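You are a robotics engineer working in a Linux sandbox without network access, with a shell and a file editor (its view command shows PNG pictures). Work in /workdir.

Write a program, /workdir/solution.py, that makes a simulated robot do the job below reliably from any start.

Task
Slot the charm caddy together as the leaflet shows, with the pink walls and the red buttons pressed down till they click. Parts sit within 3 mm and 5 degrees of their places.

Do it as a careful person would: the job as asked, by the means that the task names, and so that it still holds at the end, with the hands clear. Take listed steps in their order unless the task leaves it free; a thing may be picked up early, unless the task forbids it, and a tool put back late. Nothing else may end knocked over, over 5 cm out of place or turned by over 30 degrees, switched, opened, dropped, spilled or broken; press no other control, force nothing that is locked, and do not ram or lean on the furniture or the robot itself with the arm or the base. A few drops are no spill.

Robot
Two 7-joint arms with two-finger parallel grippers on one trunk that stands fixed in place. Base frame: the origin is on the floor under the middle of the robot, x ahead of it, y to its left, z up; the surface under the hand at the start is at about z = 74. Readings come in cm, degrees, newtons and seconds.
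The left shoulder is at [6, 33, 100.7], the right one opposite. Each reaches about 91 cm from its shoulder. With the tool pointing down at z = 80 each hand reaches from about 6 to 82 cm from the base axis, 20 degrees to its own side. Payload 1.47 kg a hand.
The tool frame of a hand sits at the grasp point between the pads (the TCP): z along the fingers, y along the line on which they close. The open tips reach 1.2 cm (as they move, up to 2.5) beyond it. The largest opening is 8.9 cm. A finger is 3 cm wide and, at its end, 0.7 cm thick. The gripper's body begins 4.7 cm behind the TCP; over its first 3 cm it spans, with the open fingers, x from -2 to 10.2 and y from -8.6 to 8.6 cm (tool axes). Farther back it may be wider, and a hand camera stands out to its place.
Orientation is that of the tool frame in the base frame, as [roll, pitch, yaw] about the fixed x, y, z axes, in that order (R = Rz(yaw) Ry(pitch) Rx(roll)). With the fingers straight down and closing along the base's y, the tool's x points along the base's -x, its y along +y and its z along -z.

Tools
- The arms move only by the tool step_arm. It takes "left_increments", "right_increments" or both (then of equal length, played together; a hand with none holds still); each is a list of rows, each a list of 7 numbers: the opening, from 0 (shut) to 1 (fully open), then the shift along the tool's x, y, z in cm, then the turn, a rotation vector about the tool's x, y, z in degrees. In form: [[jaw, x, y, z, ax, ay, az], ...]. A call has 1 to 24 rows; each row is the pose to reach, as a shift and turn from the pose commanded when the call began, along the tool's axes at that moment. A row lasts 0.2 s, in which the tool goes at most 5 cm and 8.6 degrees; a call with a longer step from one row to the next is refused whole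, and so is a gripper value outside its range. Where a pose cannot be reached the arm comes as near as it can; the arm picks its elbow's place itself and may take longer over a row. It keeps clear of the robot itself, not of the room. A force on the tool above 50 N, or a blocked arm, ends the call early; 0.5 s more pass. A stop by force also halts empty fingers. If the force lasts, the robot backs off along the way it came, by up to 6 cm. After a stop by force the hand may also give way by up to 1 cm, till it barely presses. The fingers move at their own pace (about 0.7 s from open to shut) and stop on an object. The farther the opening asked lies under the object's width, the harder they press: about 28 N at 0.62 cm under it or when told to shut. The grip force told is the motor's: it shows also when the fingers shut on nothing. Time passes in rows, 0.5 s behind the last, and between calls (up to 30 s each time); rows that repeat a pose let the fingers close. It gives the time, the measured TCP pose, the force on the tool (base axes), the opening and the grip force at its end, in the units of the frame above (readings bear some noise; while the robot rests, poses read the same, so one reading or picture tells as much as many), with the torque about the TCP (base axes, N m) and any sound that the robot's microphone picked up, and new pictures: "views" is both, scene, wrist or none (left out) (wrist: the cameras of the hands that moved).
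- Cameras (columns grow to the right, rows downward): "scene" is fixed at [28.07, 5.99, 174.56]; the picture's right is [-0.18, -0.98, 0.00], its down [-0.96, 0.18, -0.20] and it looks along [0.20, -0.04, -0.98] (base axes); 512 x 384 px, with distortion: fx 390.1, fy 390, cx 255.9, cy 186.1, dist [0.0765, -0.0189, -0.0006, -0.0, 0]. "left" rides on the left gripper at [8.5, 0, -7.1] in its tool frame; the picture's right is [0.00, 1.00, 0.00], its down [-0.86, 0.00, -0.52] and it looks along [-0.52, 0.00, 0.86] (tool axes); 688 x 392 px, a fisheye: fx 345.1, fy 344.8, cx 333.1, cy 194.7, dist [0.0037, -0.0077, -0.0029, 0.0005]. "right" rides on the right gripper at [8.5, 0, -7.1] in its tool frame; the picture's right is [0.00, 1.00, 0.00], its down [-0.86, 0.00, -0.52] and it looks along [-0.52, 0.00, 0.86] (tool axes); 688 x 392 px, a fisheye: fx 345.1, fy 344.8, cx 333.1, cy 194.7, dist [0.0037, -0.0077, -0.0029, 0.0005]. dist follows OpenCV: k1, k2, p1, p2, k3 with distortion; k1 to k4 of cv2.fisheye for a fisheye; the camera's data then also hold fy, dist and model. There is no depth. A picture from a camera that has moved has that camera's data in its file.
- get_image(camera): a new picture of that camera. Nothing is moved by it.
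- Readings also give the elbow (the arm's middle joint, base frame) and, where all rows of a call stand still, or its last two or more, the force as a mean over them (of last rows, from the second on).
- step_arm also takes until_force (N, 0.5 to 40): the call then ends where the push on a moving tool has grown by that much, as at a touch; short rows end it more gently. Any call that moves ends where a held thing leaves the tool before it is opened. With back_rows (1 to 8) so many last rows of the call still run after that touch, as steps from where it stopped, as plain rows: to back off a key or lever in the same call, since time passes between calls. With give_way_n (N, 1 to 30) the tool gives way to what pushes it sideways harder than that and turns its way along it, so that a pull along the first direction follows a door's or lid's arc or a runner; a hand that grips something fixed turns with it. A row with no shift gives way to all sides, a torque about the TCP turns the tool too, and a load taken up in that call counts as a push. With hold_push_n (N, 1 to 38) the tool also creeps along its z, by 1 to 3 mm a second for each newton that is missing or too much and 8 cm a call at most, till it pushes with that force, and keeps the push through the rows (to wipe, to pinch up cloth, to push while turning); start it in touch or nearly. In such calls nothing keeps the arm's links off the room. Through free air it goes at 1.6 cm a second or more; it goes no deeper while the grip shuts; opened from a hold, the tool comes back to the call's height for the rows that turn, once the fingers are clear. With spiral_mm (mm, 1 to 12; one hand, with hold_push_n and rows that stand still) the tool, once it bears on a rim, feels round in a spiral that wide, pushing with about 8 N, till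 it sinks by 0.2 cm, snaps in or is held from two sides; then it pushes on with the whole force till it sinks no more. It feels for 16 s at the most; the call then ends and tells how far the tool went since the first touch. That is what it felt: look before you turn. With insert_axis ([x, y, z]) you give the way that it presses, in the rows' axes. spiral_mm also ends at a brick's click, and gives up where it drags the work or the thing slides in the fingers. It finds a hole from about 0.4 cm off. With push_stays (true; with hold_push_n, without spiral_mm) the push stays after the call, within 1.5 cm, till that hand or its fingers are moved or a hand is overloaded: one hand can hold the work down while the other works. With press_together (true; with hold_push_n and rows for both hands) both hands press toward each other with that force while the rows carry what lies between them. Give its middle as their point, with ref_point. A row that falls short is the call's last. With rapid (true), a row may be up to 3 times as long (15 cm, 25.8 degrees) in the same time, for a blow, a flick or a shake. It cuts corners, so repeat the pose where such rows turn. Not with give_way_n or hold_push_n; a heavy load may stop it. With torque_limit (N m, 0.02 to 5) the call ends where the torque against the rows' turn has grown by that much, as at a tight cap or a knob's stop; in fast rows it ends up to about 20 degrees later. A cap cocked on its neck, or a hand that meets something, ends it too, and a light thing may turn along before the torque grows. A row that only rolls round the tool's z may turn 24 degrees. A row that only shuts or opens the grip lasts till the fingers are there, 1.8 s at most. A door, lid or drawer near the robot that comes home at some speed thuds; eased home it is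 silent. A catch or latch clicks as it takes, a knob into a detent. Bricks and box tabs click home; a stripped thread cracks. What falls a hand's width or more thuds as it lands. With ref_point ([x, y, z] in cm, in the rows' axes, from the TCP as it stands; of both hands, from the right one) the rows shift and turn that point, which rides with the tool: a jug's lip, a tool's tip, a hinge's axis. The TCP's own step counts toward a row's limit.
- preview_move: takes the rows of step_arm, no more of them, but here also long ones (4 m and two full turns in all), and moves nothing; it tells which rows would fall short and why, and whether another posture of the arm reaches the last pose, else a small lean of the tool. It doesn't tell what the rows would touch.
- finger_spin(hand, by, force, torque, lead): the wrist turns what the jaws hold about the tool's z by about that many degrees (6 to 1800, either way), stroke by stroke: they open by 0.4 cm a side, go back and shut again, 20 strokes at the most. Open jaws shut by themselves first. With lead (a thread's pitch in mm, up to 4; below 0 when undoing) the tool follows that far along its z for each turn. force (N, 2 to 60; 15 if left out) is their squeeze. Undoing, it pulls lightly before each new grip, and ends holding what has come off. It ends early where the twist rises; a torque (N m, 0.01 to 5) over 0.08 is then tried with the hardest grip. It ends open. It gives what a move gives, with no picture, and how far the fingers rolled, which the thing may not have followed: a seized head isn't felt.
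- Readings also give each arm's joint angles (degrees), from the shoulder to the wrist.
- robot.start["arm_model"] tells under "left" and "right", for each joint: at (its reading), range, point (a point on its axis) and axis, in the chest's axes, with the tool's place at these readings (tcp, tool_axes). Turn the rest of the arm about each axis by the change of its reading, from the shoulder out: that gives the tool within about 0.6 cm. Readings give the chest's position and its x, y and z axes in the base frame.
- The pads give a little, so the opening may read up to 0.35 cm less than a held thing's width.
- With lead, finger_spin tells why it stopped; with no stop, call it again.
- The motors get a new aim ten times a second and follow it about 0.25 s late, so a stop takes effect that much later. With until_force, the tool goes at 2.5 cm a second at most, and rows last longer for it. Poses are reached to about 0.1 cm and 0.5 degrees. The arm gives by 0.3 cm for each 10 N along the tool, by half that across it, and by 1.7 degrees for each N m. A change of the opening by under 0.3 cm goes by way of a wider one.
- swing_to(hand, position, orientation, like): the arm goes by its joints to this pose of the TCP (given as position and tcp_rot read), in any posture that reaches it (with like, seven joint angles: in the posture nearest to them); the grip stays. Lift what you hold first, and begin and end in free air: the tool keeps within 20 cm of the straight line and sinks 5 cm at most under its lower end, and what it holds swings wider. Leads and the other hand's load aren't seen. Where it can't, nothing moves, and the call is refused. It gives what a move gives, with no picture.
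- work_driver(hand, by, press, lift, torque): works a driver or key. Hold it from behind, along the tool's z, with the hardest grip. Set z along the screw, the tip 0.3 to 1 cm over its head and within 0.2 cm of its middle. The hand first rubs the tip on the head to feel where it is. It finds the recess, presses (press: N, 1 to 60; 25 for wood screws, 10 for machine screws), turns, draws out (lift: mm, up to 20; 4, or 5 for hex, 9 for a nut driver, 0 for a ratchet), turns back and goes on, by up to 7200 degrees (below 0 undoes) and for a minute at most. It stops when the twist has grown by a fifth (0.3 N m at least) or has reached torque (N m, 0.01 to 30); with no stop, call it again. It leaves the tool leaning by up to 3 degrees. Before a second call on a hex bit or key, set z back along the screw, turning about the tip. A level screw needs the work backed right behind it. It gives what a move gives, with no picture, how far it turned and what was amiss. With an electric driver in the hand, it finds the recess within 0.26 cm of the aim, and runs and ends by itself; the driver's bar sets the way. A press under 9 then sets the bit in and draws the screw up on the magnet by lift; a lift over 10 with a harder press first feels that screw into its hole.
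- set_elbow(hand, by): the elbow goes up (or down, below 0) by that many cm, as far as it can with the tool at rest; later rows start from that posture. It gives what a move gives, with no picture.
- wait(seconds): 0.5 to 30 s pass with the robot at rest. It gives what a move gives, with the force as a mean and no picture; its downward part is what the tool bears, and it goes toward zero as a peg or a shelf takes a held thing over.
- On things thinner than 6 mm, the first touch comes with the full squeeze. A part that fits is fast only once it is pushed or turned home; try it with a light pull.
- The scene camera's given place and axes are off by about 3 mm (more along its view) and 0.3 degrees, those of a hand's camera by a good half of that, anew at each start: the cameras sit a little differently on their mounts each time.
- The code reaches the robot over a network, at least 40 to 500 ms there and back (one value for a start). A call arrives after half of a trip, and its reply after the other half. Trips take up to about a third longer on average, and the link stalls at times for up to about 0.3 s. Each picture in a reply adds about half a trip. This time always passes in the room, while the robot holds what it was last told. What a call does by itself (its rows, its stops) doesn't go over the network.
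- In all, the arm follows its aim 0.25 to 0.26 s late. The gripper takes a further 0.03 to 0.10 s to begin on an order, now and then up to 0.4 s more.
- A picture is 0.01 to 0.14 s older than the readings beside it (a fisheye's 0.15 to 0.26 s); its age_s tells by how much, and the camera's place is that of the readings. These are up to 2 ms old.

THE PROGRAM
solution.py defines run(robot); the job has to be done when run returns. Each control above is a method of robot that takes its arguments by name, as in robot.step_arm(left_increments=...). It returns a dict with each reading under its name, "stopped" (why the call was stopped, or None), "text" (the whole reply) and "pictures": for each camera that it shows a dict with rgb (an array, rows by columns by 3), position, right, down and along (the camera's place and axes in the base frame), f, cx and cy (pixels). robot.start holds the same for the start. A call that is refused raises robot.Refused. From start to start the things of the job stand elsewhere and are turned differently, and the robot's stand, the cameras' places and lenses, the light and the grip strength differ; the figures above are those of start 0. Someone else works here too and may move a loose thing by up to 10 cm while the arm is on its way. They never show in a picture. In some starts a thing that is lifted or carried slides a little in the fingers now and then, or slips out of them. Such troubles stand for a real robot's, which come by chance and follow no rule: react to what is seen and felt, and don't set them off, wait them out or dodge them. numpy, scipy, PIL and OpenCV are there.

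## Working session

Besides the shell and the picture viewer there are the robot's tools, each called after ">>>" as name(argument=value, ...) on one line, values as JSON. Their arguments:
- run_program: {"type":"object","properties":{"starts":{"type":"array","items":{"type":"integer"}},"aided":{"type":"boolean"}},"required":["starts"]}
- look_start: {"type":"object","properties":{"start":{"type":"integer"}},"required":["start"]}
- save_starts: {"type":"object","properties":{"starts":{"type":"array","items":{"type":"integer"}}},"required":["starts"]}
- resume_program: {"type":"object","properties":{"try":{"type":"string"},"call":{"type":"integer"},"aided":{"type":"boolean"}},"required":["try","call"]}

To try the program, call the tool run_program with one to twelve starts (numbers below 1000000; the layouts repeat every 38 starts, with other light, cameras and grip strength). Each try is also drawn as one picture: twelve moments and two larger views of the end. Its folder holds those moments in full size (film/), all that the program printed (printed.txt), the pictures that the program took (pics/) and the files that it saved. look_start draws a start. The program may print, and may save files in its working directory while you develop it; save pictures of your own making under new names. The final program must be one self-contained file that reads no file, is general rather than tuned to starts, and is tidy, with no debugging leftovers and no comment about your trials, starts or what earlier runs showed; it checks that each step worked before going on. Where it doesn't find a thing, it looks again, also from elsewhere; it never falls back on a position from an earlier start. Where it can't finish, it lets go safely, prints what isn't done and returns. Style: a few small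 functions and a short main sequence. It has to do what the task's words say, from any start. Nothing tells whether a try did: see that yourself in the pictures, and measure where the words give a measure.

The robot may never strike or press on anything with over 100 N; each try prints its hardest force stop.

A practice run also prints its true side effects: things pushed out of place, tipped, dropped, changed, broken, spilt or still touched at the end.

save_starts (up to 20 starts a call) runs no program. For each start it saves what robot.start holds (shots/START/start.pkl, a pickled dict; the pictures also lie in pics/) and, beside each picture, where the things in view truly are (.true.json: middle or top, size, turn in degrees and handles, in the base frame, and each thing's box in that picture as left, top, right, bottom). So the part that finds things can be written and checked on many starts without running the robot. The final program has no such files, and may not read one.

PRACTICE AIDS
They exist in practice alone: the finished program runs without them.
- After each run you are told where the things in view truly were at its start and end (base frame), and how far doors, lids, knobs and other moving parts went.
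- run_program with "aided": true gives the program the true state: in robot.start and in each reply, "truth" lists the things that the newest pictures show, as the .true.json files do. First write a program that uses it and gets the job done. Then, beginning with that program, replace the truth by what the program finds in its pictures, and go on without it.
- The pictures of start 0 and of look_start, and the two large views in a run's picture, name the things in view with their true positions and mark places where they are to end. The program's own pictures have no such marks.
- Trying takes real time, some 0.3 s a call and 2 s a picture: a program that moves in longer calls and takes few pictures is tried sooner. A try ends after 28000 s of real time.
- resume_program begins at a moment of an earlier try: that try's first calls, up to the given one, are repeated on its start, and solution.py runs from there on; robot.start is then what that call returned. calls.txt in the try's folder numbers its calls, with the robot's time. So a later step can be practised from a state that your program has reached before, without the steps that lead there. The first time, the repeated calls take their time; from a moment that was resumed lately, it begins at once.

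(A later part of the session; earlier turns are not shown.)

```bash
cd /workdir && wc -l src/*.py && cat src/a_geom.py src/b_vision.py
```

```text
  197 src/a_geom.py
  338 src/b_vision.py
  167 src/c_arm.py
  303 src/d_plan.py
  584 src/e_steps.py
 1589 total
"""Slot the charm caddy together: long walls, divider, end walls, handle bar, buttons.

Lengths are in cm, angles in degrees, poses are 4 x 4 matrices in the base frame.
A part's frame has its origin at the middle of its foot, x along it and z up.
"""
from collections import namedtuple
from contextlib import suppress
from copy import copy
from functools import lru_cache
from itertools import product

import cv2
import numpy as np
from scipy import ndimage
from scipy.optimize import least_squares
from scipy.spatial import KDTree
from scipy.spatial.transform import Rotation

TABLE = 74.0
UP = np.array([0.0, 0.0, 1.0])


class Trouble(Exception):
    """A step did not work out."""


class Dropped(Trouble):
    """The held part has left the fingers."""

    def __init__(self, arm, part):
        super().__init__(f"the {part.shape.name} slipped out of the fingers")
        self.arm = arm


# ---------------------------------------------------------------- poses

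def pose(place=(0, 0, 0), yaw=0.0, pitch=0.0, roll=0.0):
    T = np.eye(4)
    T[:3, :3] = Rotation.from_euler("xyz", [roll, pitch, yaw], degrees=True).as_matrix()
    T[:3, 3] = place
    return T


def apply(T, points):
    return np.asarray(points, float) @ T[:3, :3].T + T[:3, 3]


def shifted(T, by):
    T = T.copy()
    T[:3, 3] += by
    return T


def inv(T):
    return np.linalg.inv(T)


def yaw_of(T):
    return np.degrees(np.arctan2(-T[0, 1], T[1, 1]))


def turn_of(T):
    return Rotation.from_matrix(T[:3, :3]).as_rotvec(degrees=True)


def twist(values):
    """The pose of a shift and a rotation vector."""
    T = pose(values[:3])
    T[:3, :3] = Rotation.from_rotvec(values[3:6], degrees=True).as_matrix()
    return T


def norm(v, axis=-1):
    return np.linalg.norm(v, axis=axis)


def unit(v):
    return v / (norm(v)[..., None] + 1e-12)


# ---------------------------------------------------------------- the kit

def mirrored(half):
    return list(half) + [(-u, v) for u, v in half[::-1] if u != 0]


def rounded(half_x, half_y, radius, centre=(0, 0), steps=5):
    ring = []
    for k, (sx, sy) in enumerate([(1, 1), (-1, 1), (-1, -1), (1, -1)]):
        for a in np.radians(90 * k + 90 * (np.arange(steps) + 0.5) / steps):
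            ring.append((centre[0] + sx * (half_x - radius) + radius * np.cos(a),
                         centre[1] + sy * (half_y - radius) + radius * np.sin(a)))
    return ring


def subdivided(ring, step):
    ring = np.asarray(ring, float)
    return np.vstack([np.linspace(a, b, int(norm(b - a) / step) + 1, endpoint=False)
                      for a, b in zip(ring, np.roll(ring, -1, 0))])


def depth_in(ring, spot):
    """How far a spot lies inside a polygon."""
    return cv2.pointPolygonTest(np.float32(ring), (float(spot[0]), float(spot[1])), True)


class Shape:
    """A coloured plate: a counter-clockwise outline with holes, standing or lying."""

    def __init__(self, name, colour, outline, holes, thickness, standing):
        self.name, self.colour, self.thickness, self.standing = name, colour, thickness, standing
        axes = np.array([[1.0, 0, 0], [0, 0, 1], [0, -1, 0]]) if standing else np.eye(3)
        lift = np.zeros(3) if standing else UP * thickness / 2
        rings = [outline] + [hole[::-1] for hole in holes]
        self.half = axes[2] * thickness / 2
        self.rings = [subdivided(ring, 1.5) @ axes[:2] + lift for ring in rings]
        self.corners = np.vstack([self.rings[0] + self.half, self.rings[0] - self.half])
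        self.height = self.corners[:, 2].max()
        self.middle, self.extent = UP * self.height / 2, self.corners[:, :2].max(0)
        edges = [e for ring in rings for e in self._edges(np.asarray(ring) @ axes[:2] + lift)]
        self.points, self.tangents, self.faces_a, self.faces_b = np.array(edges).transpose(1, 0, 2)
        face = np.array([spot for spot in product(np.arange(-9, 13, 0.2), repeat=2) if depth_in(outline, spot) > 0])
        self.skin = np.vstack([self.points] + [face @ axes[:2] + lift + sign * self.half for sign in (1, -1)])

    def _edges(self, ring):
        """Points on the convex edges, each with its direction and its two faces' normals."""
        across = unit(self.half)
        for before, a, b in zip(np.roll(ring, 1, 0), ring, np.roll(ring, -1, 0)):
            side, last = np.cross(unit(b - a), across), np.cross(unit(a - before), across)
            count = max(1, round(norm(b - a) / 0.25))
            for i, sign in product(range(count), (1, -1)):
                yield a + (b - a) * (i + 0.5) / count + sign * self.half, unit(b - a), side, sign * across
            if np.cross(last, side) @ across > 0:
                for s in np.linspace(-0.6, 0.6, 4):
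                    yield a + s * self.half, across, last, side


def notch(x, mouth, end):
    return [(x + 0.36, mouth), (x + 0.36, end), (x - 0.36, end), (x - 0.36, mouth)]


CROSS_FOOT = notch(4.0, 0, 2.5)[::-1] + [(5.6, 0)]
HEART = mirrored([(0, 5.3), (1.05, 6.35), (1.2, 7.1), (0.95, 7.7), (0.5, 7.85), (0, 7.4)])
FLOOR = Shape("floor", "teal", rounded(9.0, 5.8, 0.8),
              [rounded(1.26, 0.36, 0.01, c, 1) for c in product((-3.6, 3.6), (-4.0, 4.0))], 1.0, False)
LONG_WALL = Shape("long wall", "pink", mirrored(
    [(2.4, 0.9), (2.4, 0), (4.8, 0), (4.8, 0.9), (8.8, 0.9), (8.8, 5.9)]
    + notch(7.2, 5.9, 3.4) + notch(0, 5.9, 3.4)[:2]), [], 0.6, True)
DIVIDER = Shape("divider", "yellow", mirrored(CROSS_FOOT + [(5.6, 5.0)]), [], 0.6, True)
END_WALL = Shape("end wall", "blue", mirrored(
    CROSS_FOOT + [(5.6, 5.5), (1.4, 10.4), (0.3, 10.4), (0.3, 11.8), (0.1, 12.1)]), [HEART], 0.6, True)
BAR = Shape("handle bar", "green", rounded(8.8, 1.3, 1.2),
            [rounded(0.37, 0.37, 0.37, (x, 0), 2) for x in (-7.2, 7.2)], 1.0, False)
BUTTON = Shape("button", "red", rounded(1.0, 1.0, 1.0), [], 1.05, False)
BUTTON_DOME = 0.35
LONG_RACK = Shape("rack", None, rounded(7.5, 4.7, 0.01, steps=1), [], 3.0, False)
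END_RACK = Shape("rack", None, rounded(6.0, 7.2, 0.01, steps=1), [], 3.0, False)


class Part:
    """A thing on the table. Its group lists what moves with it; under `above` it is hidden."""

    def __init__(self, shape, T, above=0.0):
        self.shape, self.T, self.above, self.group = shape, T, above, [self]
        self.handled, self.doubtful, self.failures = False, False, []

    @property
    def place(self):
        return self.T[:3, 3]

    @property
    def middle(self):
        return apply(self.T, self.shape.middle)

    @property
    def upright(self):
        return self.T[2, 2] > 0.75

    def join(self, group):
        self.group.remove(self)
        self.group = group
        group.append(self)


def grouped(*parts):
    for part in parts[1:]:
        part.join(parts[0].group)
    return parts[0].group


def copies(parts, motion=np.eye(4)):
    return [Part(part.shape, motion @ part.T, part.above) for part in parts]


def move_group(group, motion):
    for part in group:
        part.T = motion @ part.T


# ---------------------------------------------------------------- seeing

HUES = {"red": (0, 10, 0.25), "yellow": (58, 18, 0.42), "green": (125, 28, 0.14),
        "teal": (178, 20, 0.16), "blue": (224, 20, 0.22), "pink": (334, 15, 0.16)}
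WORK_AREA = np.array([[26.0, -52.0], [92.0, 56.0]])


class View:
    """A picture with its camera; mount corrects the camera's given pose."""

    def __init__(self, picture, mount=None):
        self.picture = picture
        self.given = pose(picture["position"])
        self.given[:3, :3] = np.transpose([picture[k] for k in ("right", "down", "along")])
        self.camera = self.given if mount is None else self.given @ mount
        rgb = picture["rgb"].astype(np.float32) / 255
        value = rgb.max(2)
        grey = rgb[(value > 0.25) & (value < 0.96) & (np.ptp(rgb, axis=2) < 0.2 * value)]
        if len(grey) > 500:
            rgb /= np.median(grey / grey.mean(1, keepdims=True), 0)
        self.hue, self.saturation, self.value = cv2.split(cv2.cvtColor(rgb, cv2.COLOR_RGB2HSV))
        self.size = np.array(self.hue.shape[::-1])
        self.ignored = np.zeros(self.hue.shape, np.uint8)
        self._chroma = {}

    def project(self, points, camera=None):
        p, k = self.picture, self.picture["dist"]
        local = apply(inv(self.camera if camera is None else camera), points)
        r = norm(local[..., :2]) + 1e-9
        t = np.arctan2(r, local[..., 2])
        if p["model"] == "fisheye":
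            t = np.minimum(t, 1.6)
            radius = t * np.polyval([k[3], k[2], k[1], k[0], 1], t * t)
        else:
            t = np.tan(np.minimum(t, 0.95))
            radius = t * np.polyval([k[4], k[1], k[0], 1], t * t)
        return local[..., :2] * (radius / r)[..., None] * [p["f"], p["fy"]] + [p["cx"], p["cy"]]

    def on_plane(self, pixel, z):
        """Where a pixel's ray meets the level z."""
        p = self.picture
        offset = (np.asarray(pixel) - [p["cx"], p["cy"]]) / [p["f"], p["fy"]]
        t = np.linspace(0, 1.4, 60)
        rays = np.stack([np.sin(t), 0 * t, np.cos(t)], 1)
        t = np.interp(norm(offset), (self.project(rays, np.eye(4))[:, 0] - p["cx"]) / p["f"], t)
        ray = self.camera[:3, :3] @ np.append(unit(offset) * np.sin(t), np.cos(t))
        return self.camera[:3, 3] + ray * (z - self.camera[2, 3]) / min(ray[2], -1e-3)

    def shows(self, pixels, margin=2):
        return np.all((pixels >= margin) & (pixels < self.size - 1 - margin), axis=-1)

    def chroma(self, colour):
        """How strongly each pixel has one of the kit's colours."""
        if colour not in self._chroma:
            hue, width, _ = HUES[colour]
            off = np.abs((self.hue - hue + 180) % 360 - 180)
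            self._chroma[colour] = np.clip((width - off) / 5 + 0.5, 0, 1) * self.saturation * self.value
        return self._chroma[colour]

    def mask(self, colour):
        return self.chroma(colour) > np.maximum(0.06, HUES[colour][2] * self.value)

    def outline(self, parts):
        """The pixels that the parts cover."""
        image = np.zeros(self.hue.shape, np.uint8)
        for part in parts:
            faces = []
            for sign in (1, -1):
                rings = [apply(part.T, ring + sign * part.shape.half) for ring in part.shape.rings]
                rings = [np.maximum(ring, [-np.inf, -np.inf, part.above]) for ring in rings]
                faces.append([np.rint(self.project(ring) * 8).astype(np.int32) for ring in rings])
                cv2.fillPoly(image, faces[-1], 1, shift=3)
            for a, b in zip(*faces):
                for quad in np.stack([a, np.roll(a, 1, 0), np.roll(b, 1, 0), b], 1):
                    cv2.fillConvexPoly(image, quad, 1, shift=3)
        return image

    def ignoring(self, parts):
        """The same view, without the edges on and around some parts."""
        view = copy(self)
        view.ignored = cv2.dilate(self.outline(parts), np.ones((5, 5)))
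        return view

    def edges(self, part, reach):
        """Points of a part's silhouette, the pixels where its colour ends near them, and the normals there."""
        shape, local = part.shape, apply(inv(part.T), self.camera[:3, 3])
        sight = local - shape.points
        rim = np.sum(sight * shape.faces_a, 1) * np.sum(sight * shape.faces_b, 1) < 0
        points = apply(part.T, shape.points)
        pixels = self.project(points)
        rim &= self.shows(pixels, 4) & (points[:, 2] > part.above)
        points, pixels = points[rim], pixels[rim]
        if not len(points):
            return points, pixels, pixels

        def seen(direction):
            return self.project(points + 0.02 * direction[rim] @ part.T[:3, :3].T) - pixels

        normals = unit(seen(shape.tangents))[:, ::-1] * [1, -1]
        normals *= np.sign(np.sum(normals * seen(shape.faces_a + shape.faces_b), 1))[:, None]
        steps = np.arange(-reach - 2, reach + 2.1, 0.5)
        line = (pixels[:, None] + normals[:, None] * steps[:, None]).astype(np.float32)
        profile = cv2.remap(self.chroma(shape.colour), line, None, cv2.INTER_LINEAR, borderMode=cv2.BORDER_REPLICATE)
        inside, outside = profile[:, :-8], profile[:, 8:]
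        fall = profile[:, 3:-5] - profile[:, 5:-3]
        merit = fall / (inside + 0.05) * (inside > 0.07) * (outside < 0.35 * inside)
        merit *= np.exp(-0.5 * (steps[4:-4] / reach) ** 2)
        best, rows = merit.argmax(1), np.arange(len(points))
        window = profile[rows[:, None], best[:, None] + np.arange(9)]
        share = np.clip((window - window[:, -1:]) / (window[:, :1] - window[:, -1:] + 1e-6), 0, 1)
        offset = steps[best] + 0.5 * (share.sum(1) - 0.5)
        pixels = pixels + normals * offset[:, None]
        good = (merit[rows, best] > 0.08) & (ndimage.map_coordinates(self.ignored, pixels.T[::-1], order=0) == 0)
        return points[good], pixels[good], normals[good]


def coloured(parts, colour=None):
    return [part for part in parts if part.shape.colour and colour in (None, part.shape.colour)]


def rim_of(view, parts):
    """The parts' pixels and a thin band around them."""
    body = view.outline(parts)
    width = int(np.clip(np.sqrt(body.sum()) / 10, 2, 6))
    band = cv2.dilate(body, np.ones((3, 3)), iterations=width + 1) - cv2.dilate(body, np.ones((3, 3)))
    return body > 0, band > 0


def match(parts, view, others=()):
    """Near 1 where the view shows the parts as posed; None if they are hidden."""
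    counts = np.zeros(5)
    for colour in {part.shape.colour for part in coloured(parts)}:
        lead, mask = coloured(parts, colour), view.mask(colour)
        body, band = rim_of(view, lead)
        clear = (view.value > 0.16) & (view.outline([p for p in coloured([*parts, *others]) if p not in lead]) == 0)
        clear = (clear | body & mask) & (view.ignored == 0)
        counts += [np.sum(area) for area in (body, body & clear, body & clear & mask, band & clear, band & clear & mask)]
    whole, inside, inside_hits, outside, outside_hits = counts
    return None if inside < max(12, 0.2 * whole) else inside_hits / inside - outside_hits / max(1, outside)


def edge_gaps(found, reach, motion, mount=None):
    """How far, in pixels, the model's edges lie from those found in the pictures; stray ones count for less."""
    gaps = np.concatenate([
        np.sum((view.project(apply(motion, points), None if mount is None else view.given @ mount) - pixels) * normals, 1)
        for view, points, pixels, normals in found])
    scale = max(0.6, reach / 3)
    return scale * np.sign(gaps) * np.sqrt(np.log1p((gaps / scale) ** 2))


LEVEL = (30, 30, 0, 0, 0, 90)


def fit(parts, views, reaches=(10, 5, 2.5, 2), play=LEVEL):
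    """Move the parts as one until their edges lie on the pictures' edges; returns how many do.

    play: how far they may shift along and turn about the first part's axes.
    """
    free = np.flatnonzero(play[:5] if parts[0].shape is BUTTON else play)
    spread, moved, close = np.array(play, float)[free], np.zeros(len(free)), 0
    for reach in reaches:
        frame = parts[0].T
        found = [(view, *view.edges(part, reach)) for view in views for part in coloured(parts)]
        if sum(len(item[1]) for item in found) < 10:
            return 0

        def motion(values):
            return frame @ twist(values @ np.eye(6)[free]) @ inv(frame)

        result = least_squares(lambda x: np.append(edge_gaps(found, reach, motion(x)), (moved + x) / spread),
                               0 * moved, max_nfev=15, ftol=1e-4)
        moved, close = moved + result.x, int(np.sum(np.abs(result.fun[:-len(free)]) < 0.7))
        move_group(parts, motion(result.x))
    return close


def fit_mount(parts, views):
    """Find how a hand's camera sits from several views of the same parts; also returns the share of edges that agree."""
    mount = np.zeros(6)
    for reach in (12, 6, 3, 2, 2):
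        frame = parts[0].T
        found = [(view, *view.edges(part, reach)) for view in views for part in coloured(parts)]

        def motion(x):
            return frame @ pose((x[6], x[7], 0), x[8]) @ inv(frame)

        result = least_squares(lambda x: np.append(edge_gaps(found, reach, motion(x), twist(x)) + x[9], x[:6] / 0.1),
                               np.append(mount, np.zeros(4)), max_nfev=20, ftol=1e-4)
        mount = result.x[:6]
        move_group(parts, motion(result.x))
        for view in views:
            view.camera = view.given @ twist(mount)
    return twist(mount), np.mean(np.abs(result.fun) < 0.7)


def search(group, view):
    """Look for a group all over a view; returns the motions that may take it there."""
    trial = copies(group)
    shape = group[0].shape
    lead = coloured(trial, shape.colour)
    middle = np.mean([part.place for part in lead], 0)
    level = (max(lead[0].above, middle[2]) + middle[2] + shape.height) / 2
    mask = view.mask(shape.colour)
    _, _, stats, centres = cv2.connectedComponentsWithStats(mask.astype(np.uint8))
    found = []

    def put(place, yaw):
        for part, real in zip(trial, group):
            part.T = pose(place * [1, 1, 0], yaw) @ shifted(real.T, -middle * [1, 1, 0])

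    for area, centre in zip(stats[1:, 4], centres[1:]):
        seed = view.on_plane(centre, level)
        if area < 10 or np.any(seed[:2] < WORK_AREA[0]) or np.any(seed[:2] > WORK_AREA[1]):
            continue
        put(seed, 0)
        if not 0.08 < area / (view.outline(lead).sum() + 1) < 8:
            continue
        guesses = []
        for yaw in [0] if shape is BUTTON else range(-84, 90, 12):
            put(seed, yaw)
            body, band = rim_of(view, lead)
            if not body.any() or not band.any():
                continue
            x, y, w, h = cv2.boundingRect((body | band).astype(np.uint8))
            kernel = (body / body.sum() - band / band.sum())[y:y + h, x:x + w].astype(np.float32)
            pad = max(w, h) // 2
            window = np.pad(mask, pad)[y:y + h + 2 * pad, x:x + w + 2 * pad].astype(np.float32)
            _, merit, _, at = cv2.minMaxLoc(cv2.matchTemplate(window, kernel, cv2.TM_CCORR))
            guesses.append((merit, view.on_plane(centre + at - pad, level), yaw))
        merit, place, yaw = max(guesses, key=lambda guess: guess[0], default=(0, None, 0))
        if merit > 0.25:
            put(place, yaw)
            scale = 25 / max(25, norm(place - view.camera[:3, 3]))
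            fit(trial, [view], (2 + round(12 * scale), 2 + round(4 * scale), 2))
            found.append(trial[0].T @ inv(group[0].T))
    return found


def find(group, views, others):
    """Put a group where the views together show it best; False if they don't show it."""
    best, best_merit = None, 0.45
    for motion in [motion for view in views for motion in search(group, view)]:
        trial = copies(group, motion)
        if any(other.shape is trial[0].shape and norm((other.place - trial[0].place)[:2]) < 1.5 for other in others):
            continue
        merits = []
        for view in views:
            seen = copies(trial)
            fit(seen, [view], (4, 2), (0.5, 0.5, 0, 0, 0, 2))
            merits.append(match(seen, view, others))
        merits = sorted(merit for merit in merits if merit is not None)[-2:]
        merit = np.sum(merits) / (len(merits) + 0.15) if merits else 0
        if merit > best_merit:
            best, best_merit = motion, merit
    if best is not None:
        move_group(group, best)
        fit(group, views, (4, 2))
    return best is not None


def likely_poses(shape, views, near, rng):
    """Poses near a place in which a part would fill its colour's patches, from a random search."""
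    images = [np.where(view.ignored, 0.4, view.mask(shape.colour)) for view in views]

    def seen(points):
        return sum(ndimage.map_coordinates(image, np.moveaxis(view.project(points), -1, 0)[::-1], order=0, cval=0.4)
                   for view, image in zip(views, images))

    grid = np.mgrid[-24:24:0.8, -24:24:0.8, 0.4:15:0.8].reshape(3, -1).T + [*near[:2], TABLE]
    votes = seen(grid)
    weights = np.exp(1.5 * votes) * (votes >= 0.6 * votes.max())
    places = rng.choice(grid, 9000, p=weights / weights.sum())
    rolls = rng.choice([0, 45, 90, 90, 135] if shape.standing else [0], len(places))
    turns = Rotation.from_euler("xz", np.stack([rolls, rng.uniform(0, 360, len(places))], 1), degrees=True)
    rim = rng.permutation(len(shape.points))[:50]
    outline = (shape.points[rim] - shape.middle) * (shape.half == 0)
    for spread in (1.0, 0.8, 0.6, 0.4, 0.25, 0.15):
        probes = outline + np.multiply.outer([-1, 1], shape.faces_a[rim]) * min(0.35 + spread, shape.height / 2)
        values = seen(np.einsum("nij,skj->nski", turns.as_matrix(), probes) + places[:, None, None]).mean(2)
        best = np.argsort(values[:, 1] - values[:, 0])[:round(60 * spread)]
        found = [twist([*place, *turn]) @ pose(-shape.middle)
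                 for place, turn in zip(places[best], turns[best].as_rotvec(degrees=True))]
        best = np.repeat(best, 2000 // len(best))
        steps = rng.normal(size=(len(best), 6)) * rng.uniform(0, spread, (len(best), 1)) * tumble(shape)
        places, turns = places[best] + steps[:, :3] / 2, turns[best] * Rotation.from_rotvec(steps[:, 3:] / 2, degrees=True)
    return found


def tumble(shape):
    """How far a fallen part's pose is in doubt."""
    return 3, 3, 3, 30 * shape.standing, 30 * (shape is not BUTTON), 30


def in_rack(part, others):
    return any(not rack.shape.colour and np.all(np.abs(apply(inv(rack.T), part.middle)[:2]) < rack.shape.extent)
               for rack in others)


def find_fallen(part, views, others, near):
    """Put a part that may lie anyhow where the views show it; False if they don't."""
    views = [view.ignoring(coloured(others, part.shape.colour)) for view in views]
    best, best_merit, rng = None, 0.5, np.random.default_rng(0)
    for T in [part.T] + [T for _ in range(2) for T in likely_poses(part.shape, views, near, rng)[::4]]:
        trial = Part(part.shape, T)
        trial.above = TABLE + 3 if trial.shape.standing and T[2, 2] > 0.6 and in_rack(trial, others) else 0
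        fit([trial], views, (8, 4, 2), tumble(part.shape))
        merits = sorted(merit for merit in (match([trial], view, others) for view in views) if merit is not None)
        merits = merits[len(merits) // 3:]
        if sum(merits) / (len(merits) + 0.3) > best_merit and trial.middle[2] > TABLE - 0.5:
            best, best_merit = trial, sum(merits) / (len(merits) + 0.3)
    if best:
        part.T, part.above = best.T, best.above
    return best is not None


def hollowness(button, views):
    """How much darker than its rim the middle of a button's foot looks; None if no view shows the foot."""
    ring = np.array([(np.cos(a), np.sin(a), 0) for a in np.radians(range(0, 360, 30))])
    contrasts = []
    for view in views:
        inner, outer = [view.project(apply(button.T, np.vstack([r * ring for r in radii])))
                        for radii in ((0.1, 0.25), (0.6, 0.75))]
        if unit(button.place - view.camera[:3, 3]) @ button.T[:3, 2] > 0.35 and view.shows(outer).all():
            inner, outer = [ndimage.map_coordinates(view.value, pixels.T[::-1], order=1) for pixels in (inner, outer)]
            contrasts.append(1 - np.percentile(inner, 30) / (np.median(outer) + 0.01))
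    return np.median(contrasts) if contrasts else None


def read_attitude(button, views):
    """Tell from close views whether a button stands, lies on its side or lies on its head."""
    trials = [Part(BUTTON, pose(button.middle, yaw, 0, roll) @ pose(-BUTTON.middle))
              for yaw, roll in [(0, 0)] + [(yaw, 90) for yaw in range(0, 180, 10)]]
    best = max(trials, key=lambda trial: fit([trial], views, (4, 2), (1, 1, 1, 0, 0, 0)) * (1.1 if trial.upright else 1))
    ends = [best, Part(BUTTON, best.T @ pose(2 * BUTTON.middle, roll=180))]
    contrasts = [hollowness(end, views) for end in ends]
    button.T = ends[np.argmax([0.2 if contrast is None else contrast for contrast in contrasts])].T
```

```bash
cd /workdir && cat src/c_arm.py src/d_plan.py
```

```text
# ---------------------------------------------------------------- the arms

DOWN = np.diag([-1.0, 1.0, -1.0, 1.0])
FULL_GAP = 8.9
FAR_REACH = 63.6
CAMERA = (8.5, 0, -7.1)
CREEP = 0.12


def tool(place, yaw=0.0, lean=0.0):
    """A tool pose with the fingers down; a negative lean turns them away from the camera's side."""
    return pose(place, yaw, lean) @ DOWN


def lean_of(T):
    return np.degrees(np.arcsin(T[2, 0]))


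def raised(T, by):
    """A tool pose drawn back, as nearly upward as a part between the fingers allows."""
    return shifted(T, by * unit(UP - T[2, 1] * T[:3, 1]))


def tip_length(gap):
    return 2.5 - 1.3 * (gap / FULL_GAP) ** 3


@lru_cache(None)
def hand_points(gap, shut_to=FULL_GAP):
    """Points on the underside of the fingers as they shut, the linkage, the body and the camera (tool frame)."""
    wide, tip, shut_to = 0.37 * (gap - 1.4), tip_length(gap), min(gap, shut_to)
    # Each strip lists rows of (half width in x, y, z).
    strips = [[(1.5, shut_to / 2 + 0.2, tip_length(shut_to)), (1.5, gap / 2 + 0.75, tip), (1.5, gap / 2 + 1.3, 1.0),
               (1.5, gap / 2 + 1.4, -1.2), (1.4, 3.3 + wide, -2.8), (0.8, 4.0 + wide, -3.1), (0.8, 5.8 + wide, -4.0)],
              [(2.3, 0.3, -4.4), (2.3, 3.5, -4.4), (2.3, 4.6, -4.7), (3.0, 5.2, -6.0), (3.2, 0.3, -6.0)],
              [(4.0, 0.3, -7.7), (3.8, 2.5, -7.7), (4.2, 2.5, -9.4), (4.5, 0.3, -9.4), (4.6, 1.0, -11.5)]]
    rows = [row for strip in strips for a, b in zip(strip, strip[1:])
            for row in np.linspace(a, b, int(norm(np.subtract(b, a)[1:]) / 0.55) + 2)]
    points = [(x, side * y, z) for half, y, z in rows for side in (-1, 1)
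              for x in np.linspace(-half, half, int(half / 0.35) + 2)]
    camera = [(x, y, z) for x, z in ((5.0, -9.5), (7.6, -7.2), (8.5, -6.6), (9.3, -6.0), (10.3, -7.2), (11.2, -8.5))
              for y in np.linspace(-1.8, 1.8, 6)]
    return np.unique(points + camera, axis=0)


class Arm:
    def __init__(self, cell, name):
        self.cell, self.name = cell, name
        self.side = 1 if name == "left" else -1
        self.shoulder = np.array(cell.reply["chest position"]) + cell.robot.start["arm_model"][name]["point"][0]
        self.opening, self.mount = FULL_GAP, None
        self.held, self.grip, self.width = None, None, None

    def read(self, what):
        return self.cell.reply[f"{self.name}_{what}"]

    @property
    def T(self):
        roll, pitch, yaw = self.read("tcp_rot")
        return pose(self.read("position"), yaw, pitch, roll)

    def stretch(self, T):
        """The distance from the shoulder to the wrist with the tool at T (or at each of several poses)."""
        axis = T[..., :3, 2]
        back = self.shoulder - T[..., :3, 3] + 24.7 * axis
        along = np.sum(back * axis, -1)
        return np.hypot(along, np.sqrt(np.maximum(0, norm(back) ** 2 - along ** 2)) - 7.6)

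    def footprint(self, T):
        """Points along the arm as seen from above, with the tool at T."""
        wrist = T[:2, 3] - 24.7 * T[:2, 2]
        return np.vstack([np.linspace(self.shoulder[:2], wrist, 12), T[:2, 3]])

    def bearing(self, place):
        return np.degrees(np.arctan2(place[1] - self.shoulder[1], place[0] - self.shoulder[0]))

    def wrist_turn(self, T):
        """How far the last joint is wound: its range runs from about 5 to 355."""
        return (self.side * (yaw_of(T) - self.bearing(T[:3, 3] - 24.7 * T[:3, 2]))) % 360

    def wrist_bend(self, T):
        """Roughly how far the wrist is bent down; on its way through 0 the forearm may spin over."""
        wrist = T[:3, 3] - 24.7 * T[:3, 2] - self.shoulder
        outward = np.degrees(np.arctan2(T[:2, 2] @ unit(wrist[:2]), -T[2, 2]))
        return 0.72 * norm(wrist[:2]) + 1.66 * wrist[2] - outward - 3

    @property
    def spun_over(self):
        return abs(self.read("joint angles")[4]) > 110

    def within_reach(self, T):
        """T, drawn toward the shoulder if it lies too far out."""
        for _ in range(6):
            inward = unit((self.shoulder - T[:3, 3] + 24.7 * T[:3, 2]) * [1, 1, 0])
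            T = shifted(T, inward * max(0, self.stretch(T) - FAR_REACH))
        return T

    def play(self, poses, **options):
        """One call that takes the tool through the poses; returns why it was stopped, if it was."""
        now = inv(self.T)
        rows = np.array([[self.opening / FULL_GAP, *(now @ T)[:3, 3], *turn_of(now @ T)] for T in poses])
        self.cell.call("step_arm", **{f"{self.name}_increments": rows.tolist()}, views="none", **options)
        return self.cell.reply["stopped"]

    def check_hold(self):
        if self.held and self.read("finger_gap") < self.width - 0.4:
            part, self.held = self.held, None
            part.T = self.T @ self.grip
            raise Dropped(self, part)

    def line(self, goal, step):
        """Poses from here to goal, turning the way that the last joint allows."""
        start = self.T
        wound = self.wrist_turn(start)
        wound += 360 * round((self.read("joint angles")[6] + 180 - wound) / 360)
        expected = self.side * (self.wrist_turn(goal) - wound)
        turn = yaw_of(goal) - yaw_of(start)
        turn = (turn + 180) % 360 - 180
        if norm(goal[:3, 3] - start[:3, 3]) > 12 or abs(turn) > 15:
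            turn += 360 * round((expected - turn) / 360)
        leans = [turn_of(pose(yaw=-yaw_of(T)) @ T @ DOWN) for T in (start, goal)]
        count = max(norm(goal[:3, 3] - start[:3, 3]) / step, abs(turn) / 7.5) + norm(leans[1] - leans[0]) / 7.5
        poses = []
        for s in np.linspace(0, 1, int(count) + 2)[1:]:
            lean = twist(np.append(np.zeros(3), (1 - s) * leans[0] + s * leans[1]))
            T = pose((1 - s) * start[:3, 3] + s * goal[:3, 3], yaw_of(start) + s * turn) @ lean @ DOWN
            poses.append(self.within_reach(T))
        return poses

    def move(self, goal, step=2.5, **options):
        """Go to goal in a straight line; False if the hand met something or fell short."""
        for _ in range(8):
            poses = self.line(goal, step)
            poses += poses[-1:] * 2
            stopped = self.play(poses[:24], **options)
            if stopped and "left the tool" not in stopped:
                return False
            if not stopped and len(poses) <= 24:
                break
        miss = inv(poses[-1]) @ self.T
        return norm(miss[:3, 3]) < 2.5 and norm(turn_of(miss)) < 10

    def raise_elbow(self):
        """Bring the elbow back up if it has wandered to one side."""
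        out = unit((self.T[:3, 3] - 24.7 * self.T[:3, 2] - self.shoulder) * [1, 1, 0])
        if abs(np.cross(out, UP) @ (self.read("elbow") - self.shoulder)) > 13:
            self.cell.call("set_elbow", hand=self.name, by=20)

    def load(self):
        """The weight that the tool bears."""
        self.cell.call("wait", seconds=1.5)
        return -self.read("mean force")[2]

    def shift(self, by, step=1.5, **options):
        return self.move(shifted(self.T, by), step, **options)

    def draw_back(self, by, step=1.5):
        return self.move(raised(self.T, by), step)

    def set_opening(self, gap):
        self.opening = gap
        self.play([self.T] * 2)

    def look(self):
        return View(self.cell.picture(self.name), self.mount)


# ---------------------------------------------------------------- planning

Kind = namedtuple("Kind", "seats entry width clicks")
KINDS = {
    LONG_WALL: Kind([pose((0, y, 0.1)) for y in (-4, 4)], 0.9, 0.6, True),
    DIVIDER: Kind([pose((0, 0, 1), 90)], 5.0, 0.6, False),
    END_WALL: Kind([pose((x, 0, 1), 90) for x in (-7.2, 7.2)], 5.0, 0.6, False),
    BAR: Kind([pose((0, 0, 11.4))], 1.8, 2.6, False),
    BUTTON: Kind([pose((x, 0, 12.4)) for x in (-7.2, 7.2)], 0.8, 2.1, True),
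}
# For each wall: how high the fingertips are, from a full grip to the shallowest, and how far along it they may be.
WALL_GRIPS = {LONG_WALL: ((2.9, 2.9, 4.8, 5.3), (0, 3.5, 6.5)),
              DIVIDER: ((3.6, 3.6, 4.1, 4.4), (0, 0.7, 2, 3.5)),
              END_WALL: ((7.5, 7.5, 9.0, 10.8), (0,))}
LEANS = (0, -10, 10, -20, 20, -27, 27, -34, 34, -41, 41)
STEEPEST = (48, -40)
HOPELESS = 25

# T is the tool's pose in the part's frame; the fingers shut from opening to width, and may go deeper than T.
Grasp = namedtuple("Grasp", "cost T opening width deeper", defaults=[0.0])
Plan = namedtuple("Plan", "cost arm grasp goal")


def sine(degrees):
    return abs(np.sin(np.radians(degrees)))


def tips_at(point, yaw, lean, gap, sideways=0.0):
    """The tool pose whose fingertips' edge passes through a point."""
    T = tool(point, yaw, lean)
    return shifted(T, -T[:3, :3] @ [sideways, 0, tip_length(gap)])


@lru_cache(None)
def grasps(shape):
    """The ways to grip a part so that it can go straight to its seat."""
    width, found = KINDS[shape].width, []
    for yaw, lean in product(range(0, 360, 20 if shape is BUTTON else 180), LEANS):
        cost = (lean / 30) ** 2 + 0.3 * (lean < -10)
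        if shape.standing:
            heights, offsets = WALL_GRIPS[shape]
            for along, (height, opening, extra) in product(
                    {*offsets, *np.negative(offsets)}, zip(heights, (2.6, 2.0, 1.5, 1.5), (0, 0.5, 8, 14))):
                T = tips_at((along, 0, height), yaw, lean, width)
                found.append(Grasp(cost + extra + 0.5 * abs(along - 1.5 * T[0, 2]), T, opening, width))
        elif abs(lean) <= 27:
            sideways = -0.6 * np.sign(lean)
            for along, (room_left, extra) in product((0, -2, 2, -3.5, 3.5) if shape is BAR else (0,), ((1.8, 0), (0.9, 4))):
                T = tips_at((along, 0, 0.15 + 0.7 * sine(lean)), yaw, lean, width, sideways)
                found.append(Grasp(4 * cost + extra + 0.3 * abs(sideways) + 0.15 * along ** 2, T, width + room_left, width))
    return found


def edge_grasps(wall):
    """The ways to pinch a lying wall from above, across two opposite edges or its peg."""
    shape = wall.shape
    if shape is END_WALL:
        spans = [((-0.3, 0, 12.15), (0.3, 0, 12.15))]
    else:
        offsets = (0, 6.6, -6.6, 8.3, -8.3) if shape is LONG_WALL else (0, 3.2, -3.2, 5.2, -5.2)
        spans = [((x, 0, shape.height - 5), (x, 0, shape.height)) for x in offsets]
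    for span, turn, lean, (room_left, extra) in product(spans, (90, 270), LEANS[:9], ((2.0, 0), (0.9, 4))):
        a, b = apply(wall.T, span)
        if abs(wall.T[2, 1]) > 0.6 and (shape is not END_WALL or abs(lean) <= 10):
            width = round(norm((b - a)[:2]) + shape.thickness * abs(unit(b - a)[2]), 1)
            point = np.append((a + b)[:2] / 2, min(a[2], b[2]) - 0.2 + 1.3 * sine(lean))
            T = tips_at(point, np.degrees(np.arctan2(*(b - a)[1::-1])) + turn, lean, width)
            x = abs(span[0][0])
            cost = 8 + extra + (lean / 15) ** 2 + (x == 0) + 4 * (x > shape.extent[0] - 1)
            yield Grasp(cost, inv(wall.T) @ T, width + room_left, width, 0.7)


def corner_grasps(shape):
    """The ways to take a wall from the other hand."""
    for side, yaw, lean in product((-1, 0, 1), (0, 180), (0, -20, 20, -45, 45)):
        T = tips_at((side * (shape.extent[0] - 2), 0, 3.3), yaw, lean, shape.thickness)
        palm = apply(T, [(x, 0, -3.5) for x in range(-3, 4)])
        if T[0, 2] * side <= 0 and all(depth_in(shape.rings[0][:, ::2], point[::2]) < -0.5 for point in palm):
            yield Grasp(abs(side) + (lean / 30) ** 2 + (lean < 0), T, 3.0, shape.thickness)


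def tipping_grasps(button):
    """Grips of a tipped button at one of the steepest leans; changing to the other turns it toward upright."""
    axis = button.T[:3, 2]
    on_side = abs(axis[2]) < 0.5
    point = button.middle - UP * (0.35 if on_side else 0.1)
    heading = np.degrees(np.arctan2(axis[1], axis[0]))
    for yaw, lean in zip((heading, heading + 180), STEEPEST) if on_side else product(range(0, 360, 20), STEEPEST):
        yield Grasp(0, inv(button.T) @ tips_at(point, yaw, lean, 2.1, -0.6 * np.sign(lean)), 4.0, 2.1)


def touches(part, points, yaws, leans, gap):
    """The ways to set the fingertips on one of some points (base frame) of a part."""
    for point, yaw, lean in product(points, yaws, leans):
        T = tips_at(point + UP * 1.3 * sine(lean), yaw_of(part.T) + yaw, lean, gap)
        yield Grasp((lean / 30) ** 2 + 0.1 * norm((point - part.middle)[:2]), inv(part.T) @ T, gap, gap)


class Relief:
    """Maps of how high some parts rise over each square millimetre, and within growing margins around it."""
    GROWTH = (1, 2, 2, 2, 3, 4, 5, 6)

    def __init__(self, parts):
        points = np.vstack([apply(part.T, part.shape.skin) for part in parts])
        self.origin = points[:, :2].min(0) - 3
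        cells = ((points[:, :2] - self.origin) * 10).astype(int)
        self.last = cells.max(0) + 30
        tops = np.zeros(self.last + 1, np.float32)
        np.maximum.at(tops, tuple(cells.T), points[:, 2])
        maps = [cv2.morphologyEx(tops, cv2.MORPH_CLOSE, np.ones((7, 7)))]
        for radius in self.GROWTH:
            maps.append(cv2.dilate(maps[-1], cv2.getStructuringElement(cv2.MORPH_ELLIPSE, (2 * radius + 1,) * 2)))
        self.maps = np.dstack(maps[1:])

    def heights(self, points):
        return self.maps[tuple(np.clip((points[:, :2] - self.origin) * 10, 0, self.last).astype(int).T)]

    def clearance(self, points):
        """How far the points keep from the parts; below 0 if they would come to rest on one well short."""
        over = 2 * (np.min(points[:, 2:] - self.heights(points), 0) + 0.3)
        return max(over[0], -1) if over[0] < 0 else np.hypot(np.cumsum(self.GROWTH) / 10 - 0.1, np.maximum(over, 0)).min()


def reach_cost(arm, T, lift):
    """0 for a comfortable pose, over 20 for one out of reach."""
    turn, tilt = arm.wrist_turn(T), np.degrees(np.arccos(np.clip(-T[2, 2], -1, 1)))
    return (5 * max(0, arm.stretch(T) - 62) ** 2 + 0.3 * max(0, arm.stretch(shifted(T, UP * lift)) - 63) ** 2
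            + (max(0, 25 + 25 * abs(T[2, 1]) - min(turn, 360 - turn)) / 5) ** 2
            + min(8, (max(0, 10 - arm.wrist_bend(T)) / 8) ** 2) + (max(0, tilt - 46) / 4) ** 2)


def pose_cost(cell, arm, T, hand, relief, lift=8):
    """The cost of reaching a pose and of coming near the parts, the table and what stands behind the kit."""
    cost = reach_cost(arm, T, lift)
    if cost < 200:
        points = apply(T, hand)
        free = relief.clearance(points)
        behind = np.min(cell.back + 0.55 * (points[:, 2] - TABLE) - points[:, 0])
        cost += 25 * max(0, 0.8 - free) ** 2 + 0.3 * max(0, 2.5 - free) + min(6.0, 0.5 * max(0, 1 - behind) ** 2)
        cost += 40 * max(0, TABLE - 0.3 - np.min(points[:, 2] - 1.3 * (hand[:, 2] < -2)))
    return cost


def choose(cell, part, options, goals, without=()):
    """The best plan for taking a part to one of some goals, were some others not there."""
    relief = Relief(cell.standing([*without, part] if part.shape.colour else part.group))
    best = Plan(np.inf, None, None, None)
    for grasp, arm in product(sorted(options, key=lambda grasp: grasp.cost), cell.arms):
        T = part.T @ grasp.T
        cost = grasp.cost + 0.02 * max(0, 5 - arm.side * T[1, 3])
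        if cost < best.cost:
            cost += sum(12 for other, failed in part.failures if other is arm and norm(turn_of(inv(failed) @ T)) < 25)
            cost += pose_cost(cell, arm, T, hand_points(grasp.opening, grasp.width), relief, 13 if part.shape is DIVIDER else 8)
        for goal in goals:
            if cost < best.cost:
                total = cost + 0.002 * abs(arm.wrist_turn(goal @ grasp.T) - arm.wrist_turn(T))
                if goal is not part.T:
                    total += pose_cost(cell, arm, goal @ grasp.T, hand_points(max(grasp.opening, 2.4)), relief)
                best = Plan(total, arm, grasp, goal) if total < best.cost else best
    return best


def plan_pick(cell, part, without=()):
    """The best way to take a part: to its seat, or, with no goal, to set it right first."""
    shape, floor = part.shape, cell.floor.T
    seat = max(open_seats(cell, shape), key=lambda seat: (floor @ seat)[0, 3])
    goals = [floor @ seat @ pose(yaw=yaw) for yaw in range(0, 360, 30 if shape is BUTTON else 180)]
    direct = choose(cell, part, grasps(shape), goals, without)
    if part.upright or shape is BAR:
        return direct
    righting = choose(cell, part, (edge_grasps if shape.standing else tipping_grasps)(part), [part.T], without)
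    return min(direct, righting._replace(goal=None), key=lambda plan: plan.cost)


def neighbour_in_the_way(cell, part):
    """A loose part that keeps the hands from another, and the plan for gripping it; None if there is none."""
    near = [other for other in cell.loose() if other is not part and other.upright
            and norm((other.middle - part.middle)[:2]) < 7 + max(other.shape.extent[0], part.shape.extent[0])]
    if near and plan_pick(cell, part, near).cost < HOPELESS:
        for other in sorted(near, key=lambda other: (plan_pick(cell, part, [other]).cost, norm(other.middle - part.middle))):
            plan = choose(cell, other, grasps(other.shape), [other.T])
            if plan.cost < HOPELESS:
                return other, plan
    return None


def plan_drag(cell, part):
    """The best way to draw a part with the fingertips to where it has more room."""
    relief, body = Relief(cell.standing([part])), apply(part.T, part.shape.points)
    core, ways = body + 0.25 * (part.middle - body) + UP * 0.2, []
    for heading in range(0, 360, 10):
        for way in np.outer(range(1, 15), pose(yaw=heading)[:3, 0]):
            if relief.clearance(core + way) < 0:
                break
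            if norm(way) > 2.5 and depth_in(cell.bench, part.middle + way) > min(2, depth_in(cell.bench, part.middle)):
                cramped = np.mean(relief.heights(body + way) > TABLE)
                ways.append((10 * cramped + 0.1 * norm((part.middle + way)[:2] - (54, 0)) + 0.05 * norm(way), tuple(way)))
    spots = part.middle + np.outer((0, -0.3, 0.3, -0.6, 0.6), part.shape.extent[0] * part.T[:3, 0])
    spots[:, 2] = Relief([part]).heights(spots)[:, 2]
    options = touches(part, spots, range(0, 360, 45), LEANS, 0.0)
    return choose(cell, part, options, [shifted(part.T, way) for _, way in sorted(ways)[:3]])


def lookout(cell, arm, place, tried):
    """A new pose from which an arm's camera sees the floor and the face of a part at place, clear of the other arm."""
    relief, hiding = Relief(cell.standing()), Relief(cell.standing(cell.floor.group))
    busy = cell.other(arm).footprint(cell.other(arm).T)

    def cost(T):
        facing = abs(unit(T[:2, 2]) @ place[:2, 1])
        apart = norm(arm.footprint(T)[:, None] - busy).min()
        sight = np.linspace(apply(T, CAMERA), cell.floor.place, 30)
        hidden = np.mean(np.any(hiding.heights(sight) > sight[:, 2:] + 1, 0))
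        return (pose_cost(cell, arm, T, hand_points(FULL_GAP), relief, 0) + 12 * (1 - facing) ** 2 + 2 * hidden
                + 0.3 * max(0, 23 - apart) ** 2 + sum(6 for old in tried if norm((old - T)[:3, 3]) < 10))

    return min((tool(apply(pose((*place[:2, 3], 98), yaw), (-25, 0, 0)), yaw, -27) for yaw in range(0, 360, 10)), key=cost)


def meeting(cell, giver):
    """How the other hand takes a wall over: the wall's pose, and that hand's grasp."""
    taker, giving = cell.other(giver), inv(giver.grip)
    hand = KDTree(apply(giving, hand_points(round(giver.width, 1))))
    options = []
    for grasp in corner_grasps(giver.held.shape):
        taking = grasp.T
        cost = grasp.cost + 3 * max(0, 3.5 - hand.query(apply(taking, hand_points(grasp.opening)))[0].min()) ** 2
        across, up = unit(taking[:3, 2] - giving[:3, 2]), -unit(taking[:3, 2] + giving[:3, 2])
        between = pose(taking[:3, 3])
        between[:3, :3] = np.transpose([np.cross(across, up), across, up])
        for yaw in range(-40, 41, 10):
            T = pose((52, 0, 100), 90 + 90 * taker.side + yaw) @ inv(between)
            options.append((cost + (yaw / 30) ** 2 + reach_cost(giver, T @ giving, 0) + reach_cost(taker, T @ taking, 0), T, grasp))
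    return min(options, key=lambda option: option[0])[1:]


def free_place(cell, arm, attitude):
    """Where the held part can be set down in an attitude, with room around it."""
    shape, obstacles, relief = arm.held.shape, cell.obstacles(), Relief(cell.standing())
    rest = shifted(attitude, -apply(attitude, shape.middle))
    rest[2, 3] += TABLE - apply(rest, shape.corners)[:, 2].min()
    spots = np.array([pose((*spot, 0), yaw) for spot in product(range(38, 72, 2), range(-24, 32, 2))
                      if depth_in(cell.bench, spot) > 0.3 * shape.extent[0] for yaw in range(0, 360, 30)])
    tools, tall = spots @ rest @ inv(arm.grip), np.vstack([obstacles[obstacles[:, 2] > TABLE + 5], (0, 0, 0)])
    costs = 0.3 * np.maximum(0, 5 - room(spots, shape, obstacles)) ** 2 + 0.1 * np.maximum(0, 8 - room(spots, shape, tall)) ** 2
    costs += 0.05 * norm(spots[:, :2, 3] - (52, 0)) + [reach_cost(arm, T, 6) for T in tools]
    hand = hand_points(round(arm.width + 2, 1))
    return spots[min(np.argsort(costs)[:200], key=lambda i: costs[i] + pose_cost(cell, arm, tools[i], hand, relief))] @ rest


def open_seats(cell, shape):
    """The seats (in the floor's frame) that no part fills yet."""
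    filled = [part.place for part in cell.floor.group if part.shape is shape]
    return [seat for seat in KINDS[shape].seats
            if all(norm(apply(cell.floor.T, seat[:3, 3]) - place) > 2 for place in filled)]


def floor_cost(cell, floors):
    """For each floor pose, how much leaning and stretching the hands need to fill its seats."""
    left, right = cell.arms
    cost = 0
    for shape, arms in ((LONG_WALL, [left]), (END_WALL, [right]), (BAR, cell.arms)):
        options = [grasp for grasp in grasps(shape) if abs(yaw_of(grasp.T)) < 90 and grasp.cost < 3.5]
        for seat in KINDS[shape].seats:
            cost += np.min([grasp.cost + np.maximum(0, arm.stretch(floors @ shifted(seat, UP * 6) @ grasp.T) - 61) ** 2
                            for grasp in options for arm in arms], 0)
    return cost


def room(poses, shape, obstacles):
    """For each level pose of a shape, the distance from its rim to the nearest obstacle."""
    points = np.unique(np.round(obstacles[:, :2] * 2) / 2, axis=0)
    beyond = [np.maximum(np.abs(poses[:, :2, i] @ points.T - np.sum(poses[:, :2, i] * poses[:, :2, 3], 1)[:, None]) - half, 0)
              for i, half in enumerate(shape.extent)]
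    return np.hypot(*beyond).min(1)


def floor_goal(cell):
    """The best place that the floor can slide to."""
    floor = cell.floor
    obstacles = cell.obstacles(floor.group)
    steps = np.array([(0, 0, 0)] + [(x - floor.place[0], y - floor.place[1], turn) for x, y, turn in product(
        np.arange(54, 76, 1.5), np.arange(-12, 18, 1.5), range(-75, 76, 15))])

    def slid(steps):
        floors = np.tile(floor.T, (len(steps), 1, 1))
        floors[:, :3, :3] = Rotation.from_euler("z", steps[:, 2:], degrees=True).as_matrix() @ floor.T[:3, :3]
        floors[:, :2, 3] += steps[:, :2]
        return floors

    margin = min(1.2, 0.8 * room(floor.T[None], FLOOR, obstacles)[0])
    for share in np.linspace(1, 0.1, 10):
        steps = steps[room(slid(steps * share), FLOOR, obstacles) >= margin]
    floors = slid(steps)
    tall = obstacles[obstacles[:, 2] > TABLE + 7.5]
    cost = floor_cost(cell, floors) + 1.0 * np.any(steps, 1) + 0.01 * norm(steps[:, :2]) + 0.003 * np.abs(steps[:, 2])
    cost += 0.1 * np.maximum(0, 3 - room(floors, FLOOR, obstacles)) ** 2 + 0.03 * np.maximum(0, 7 - room(floors, FLOOR, tall)) ** 2
    for shape, needed in ((BAR, 8.0), (BUTTON, 4.0)):
        for part in cell.loose(shape):
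            cost += 0.2 * np.maximum(0, needed - room(floors, FLOOR, part.place[None])) ** 2
    return floors[cost.argmin()]
```

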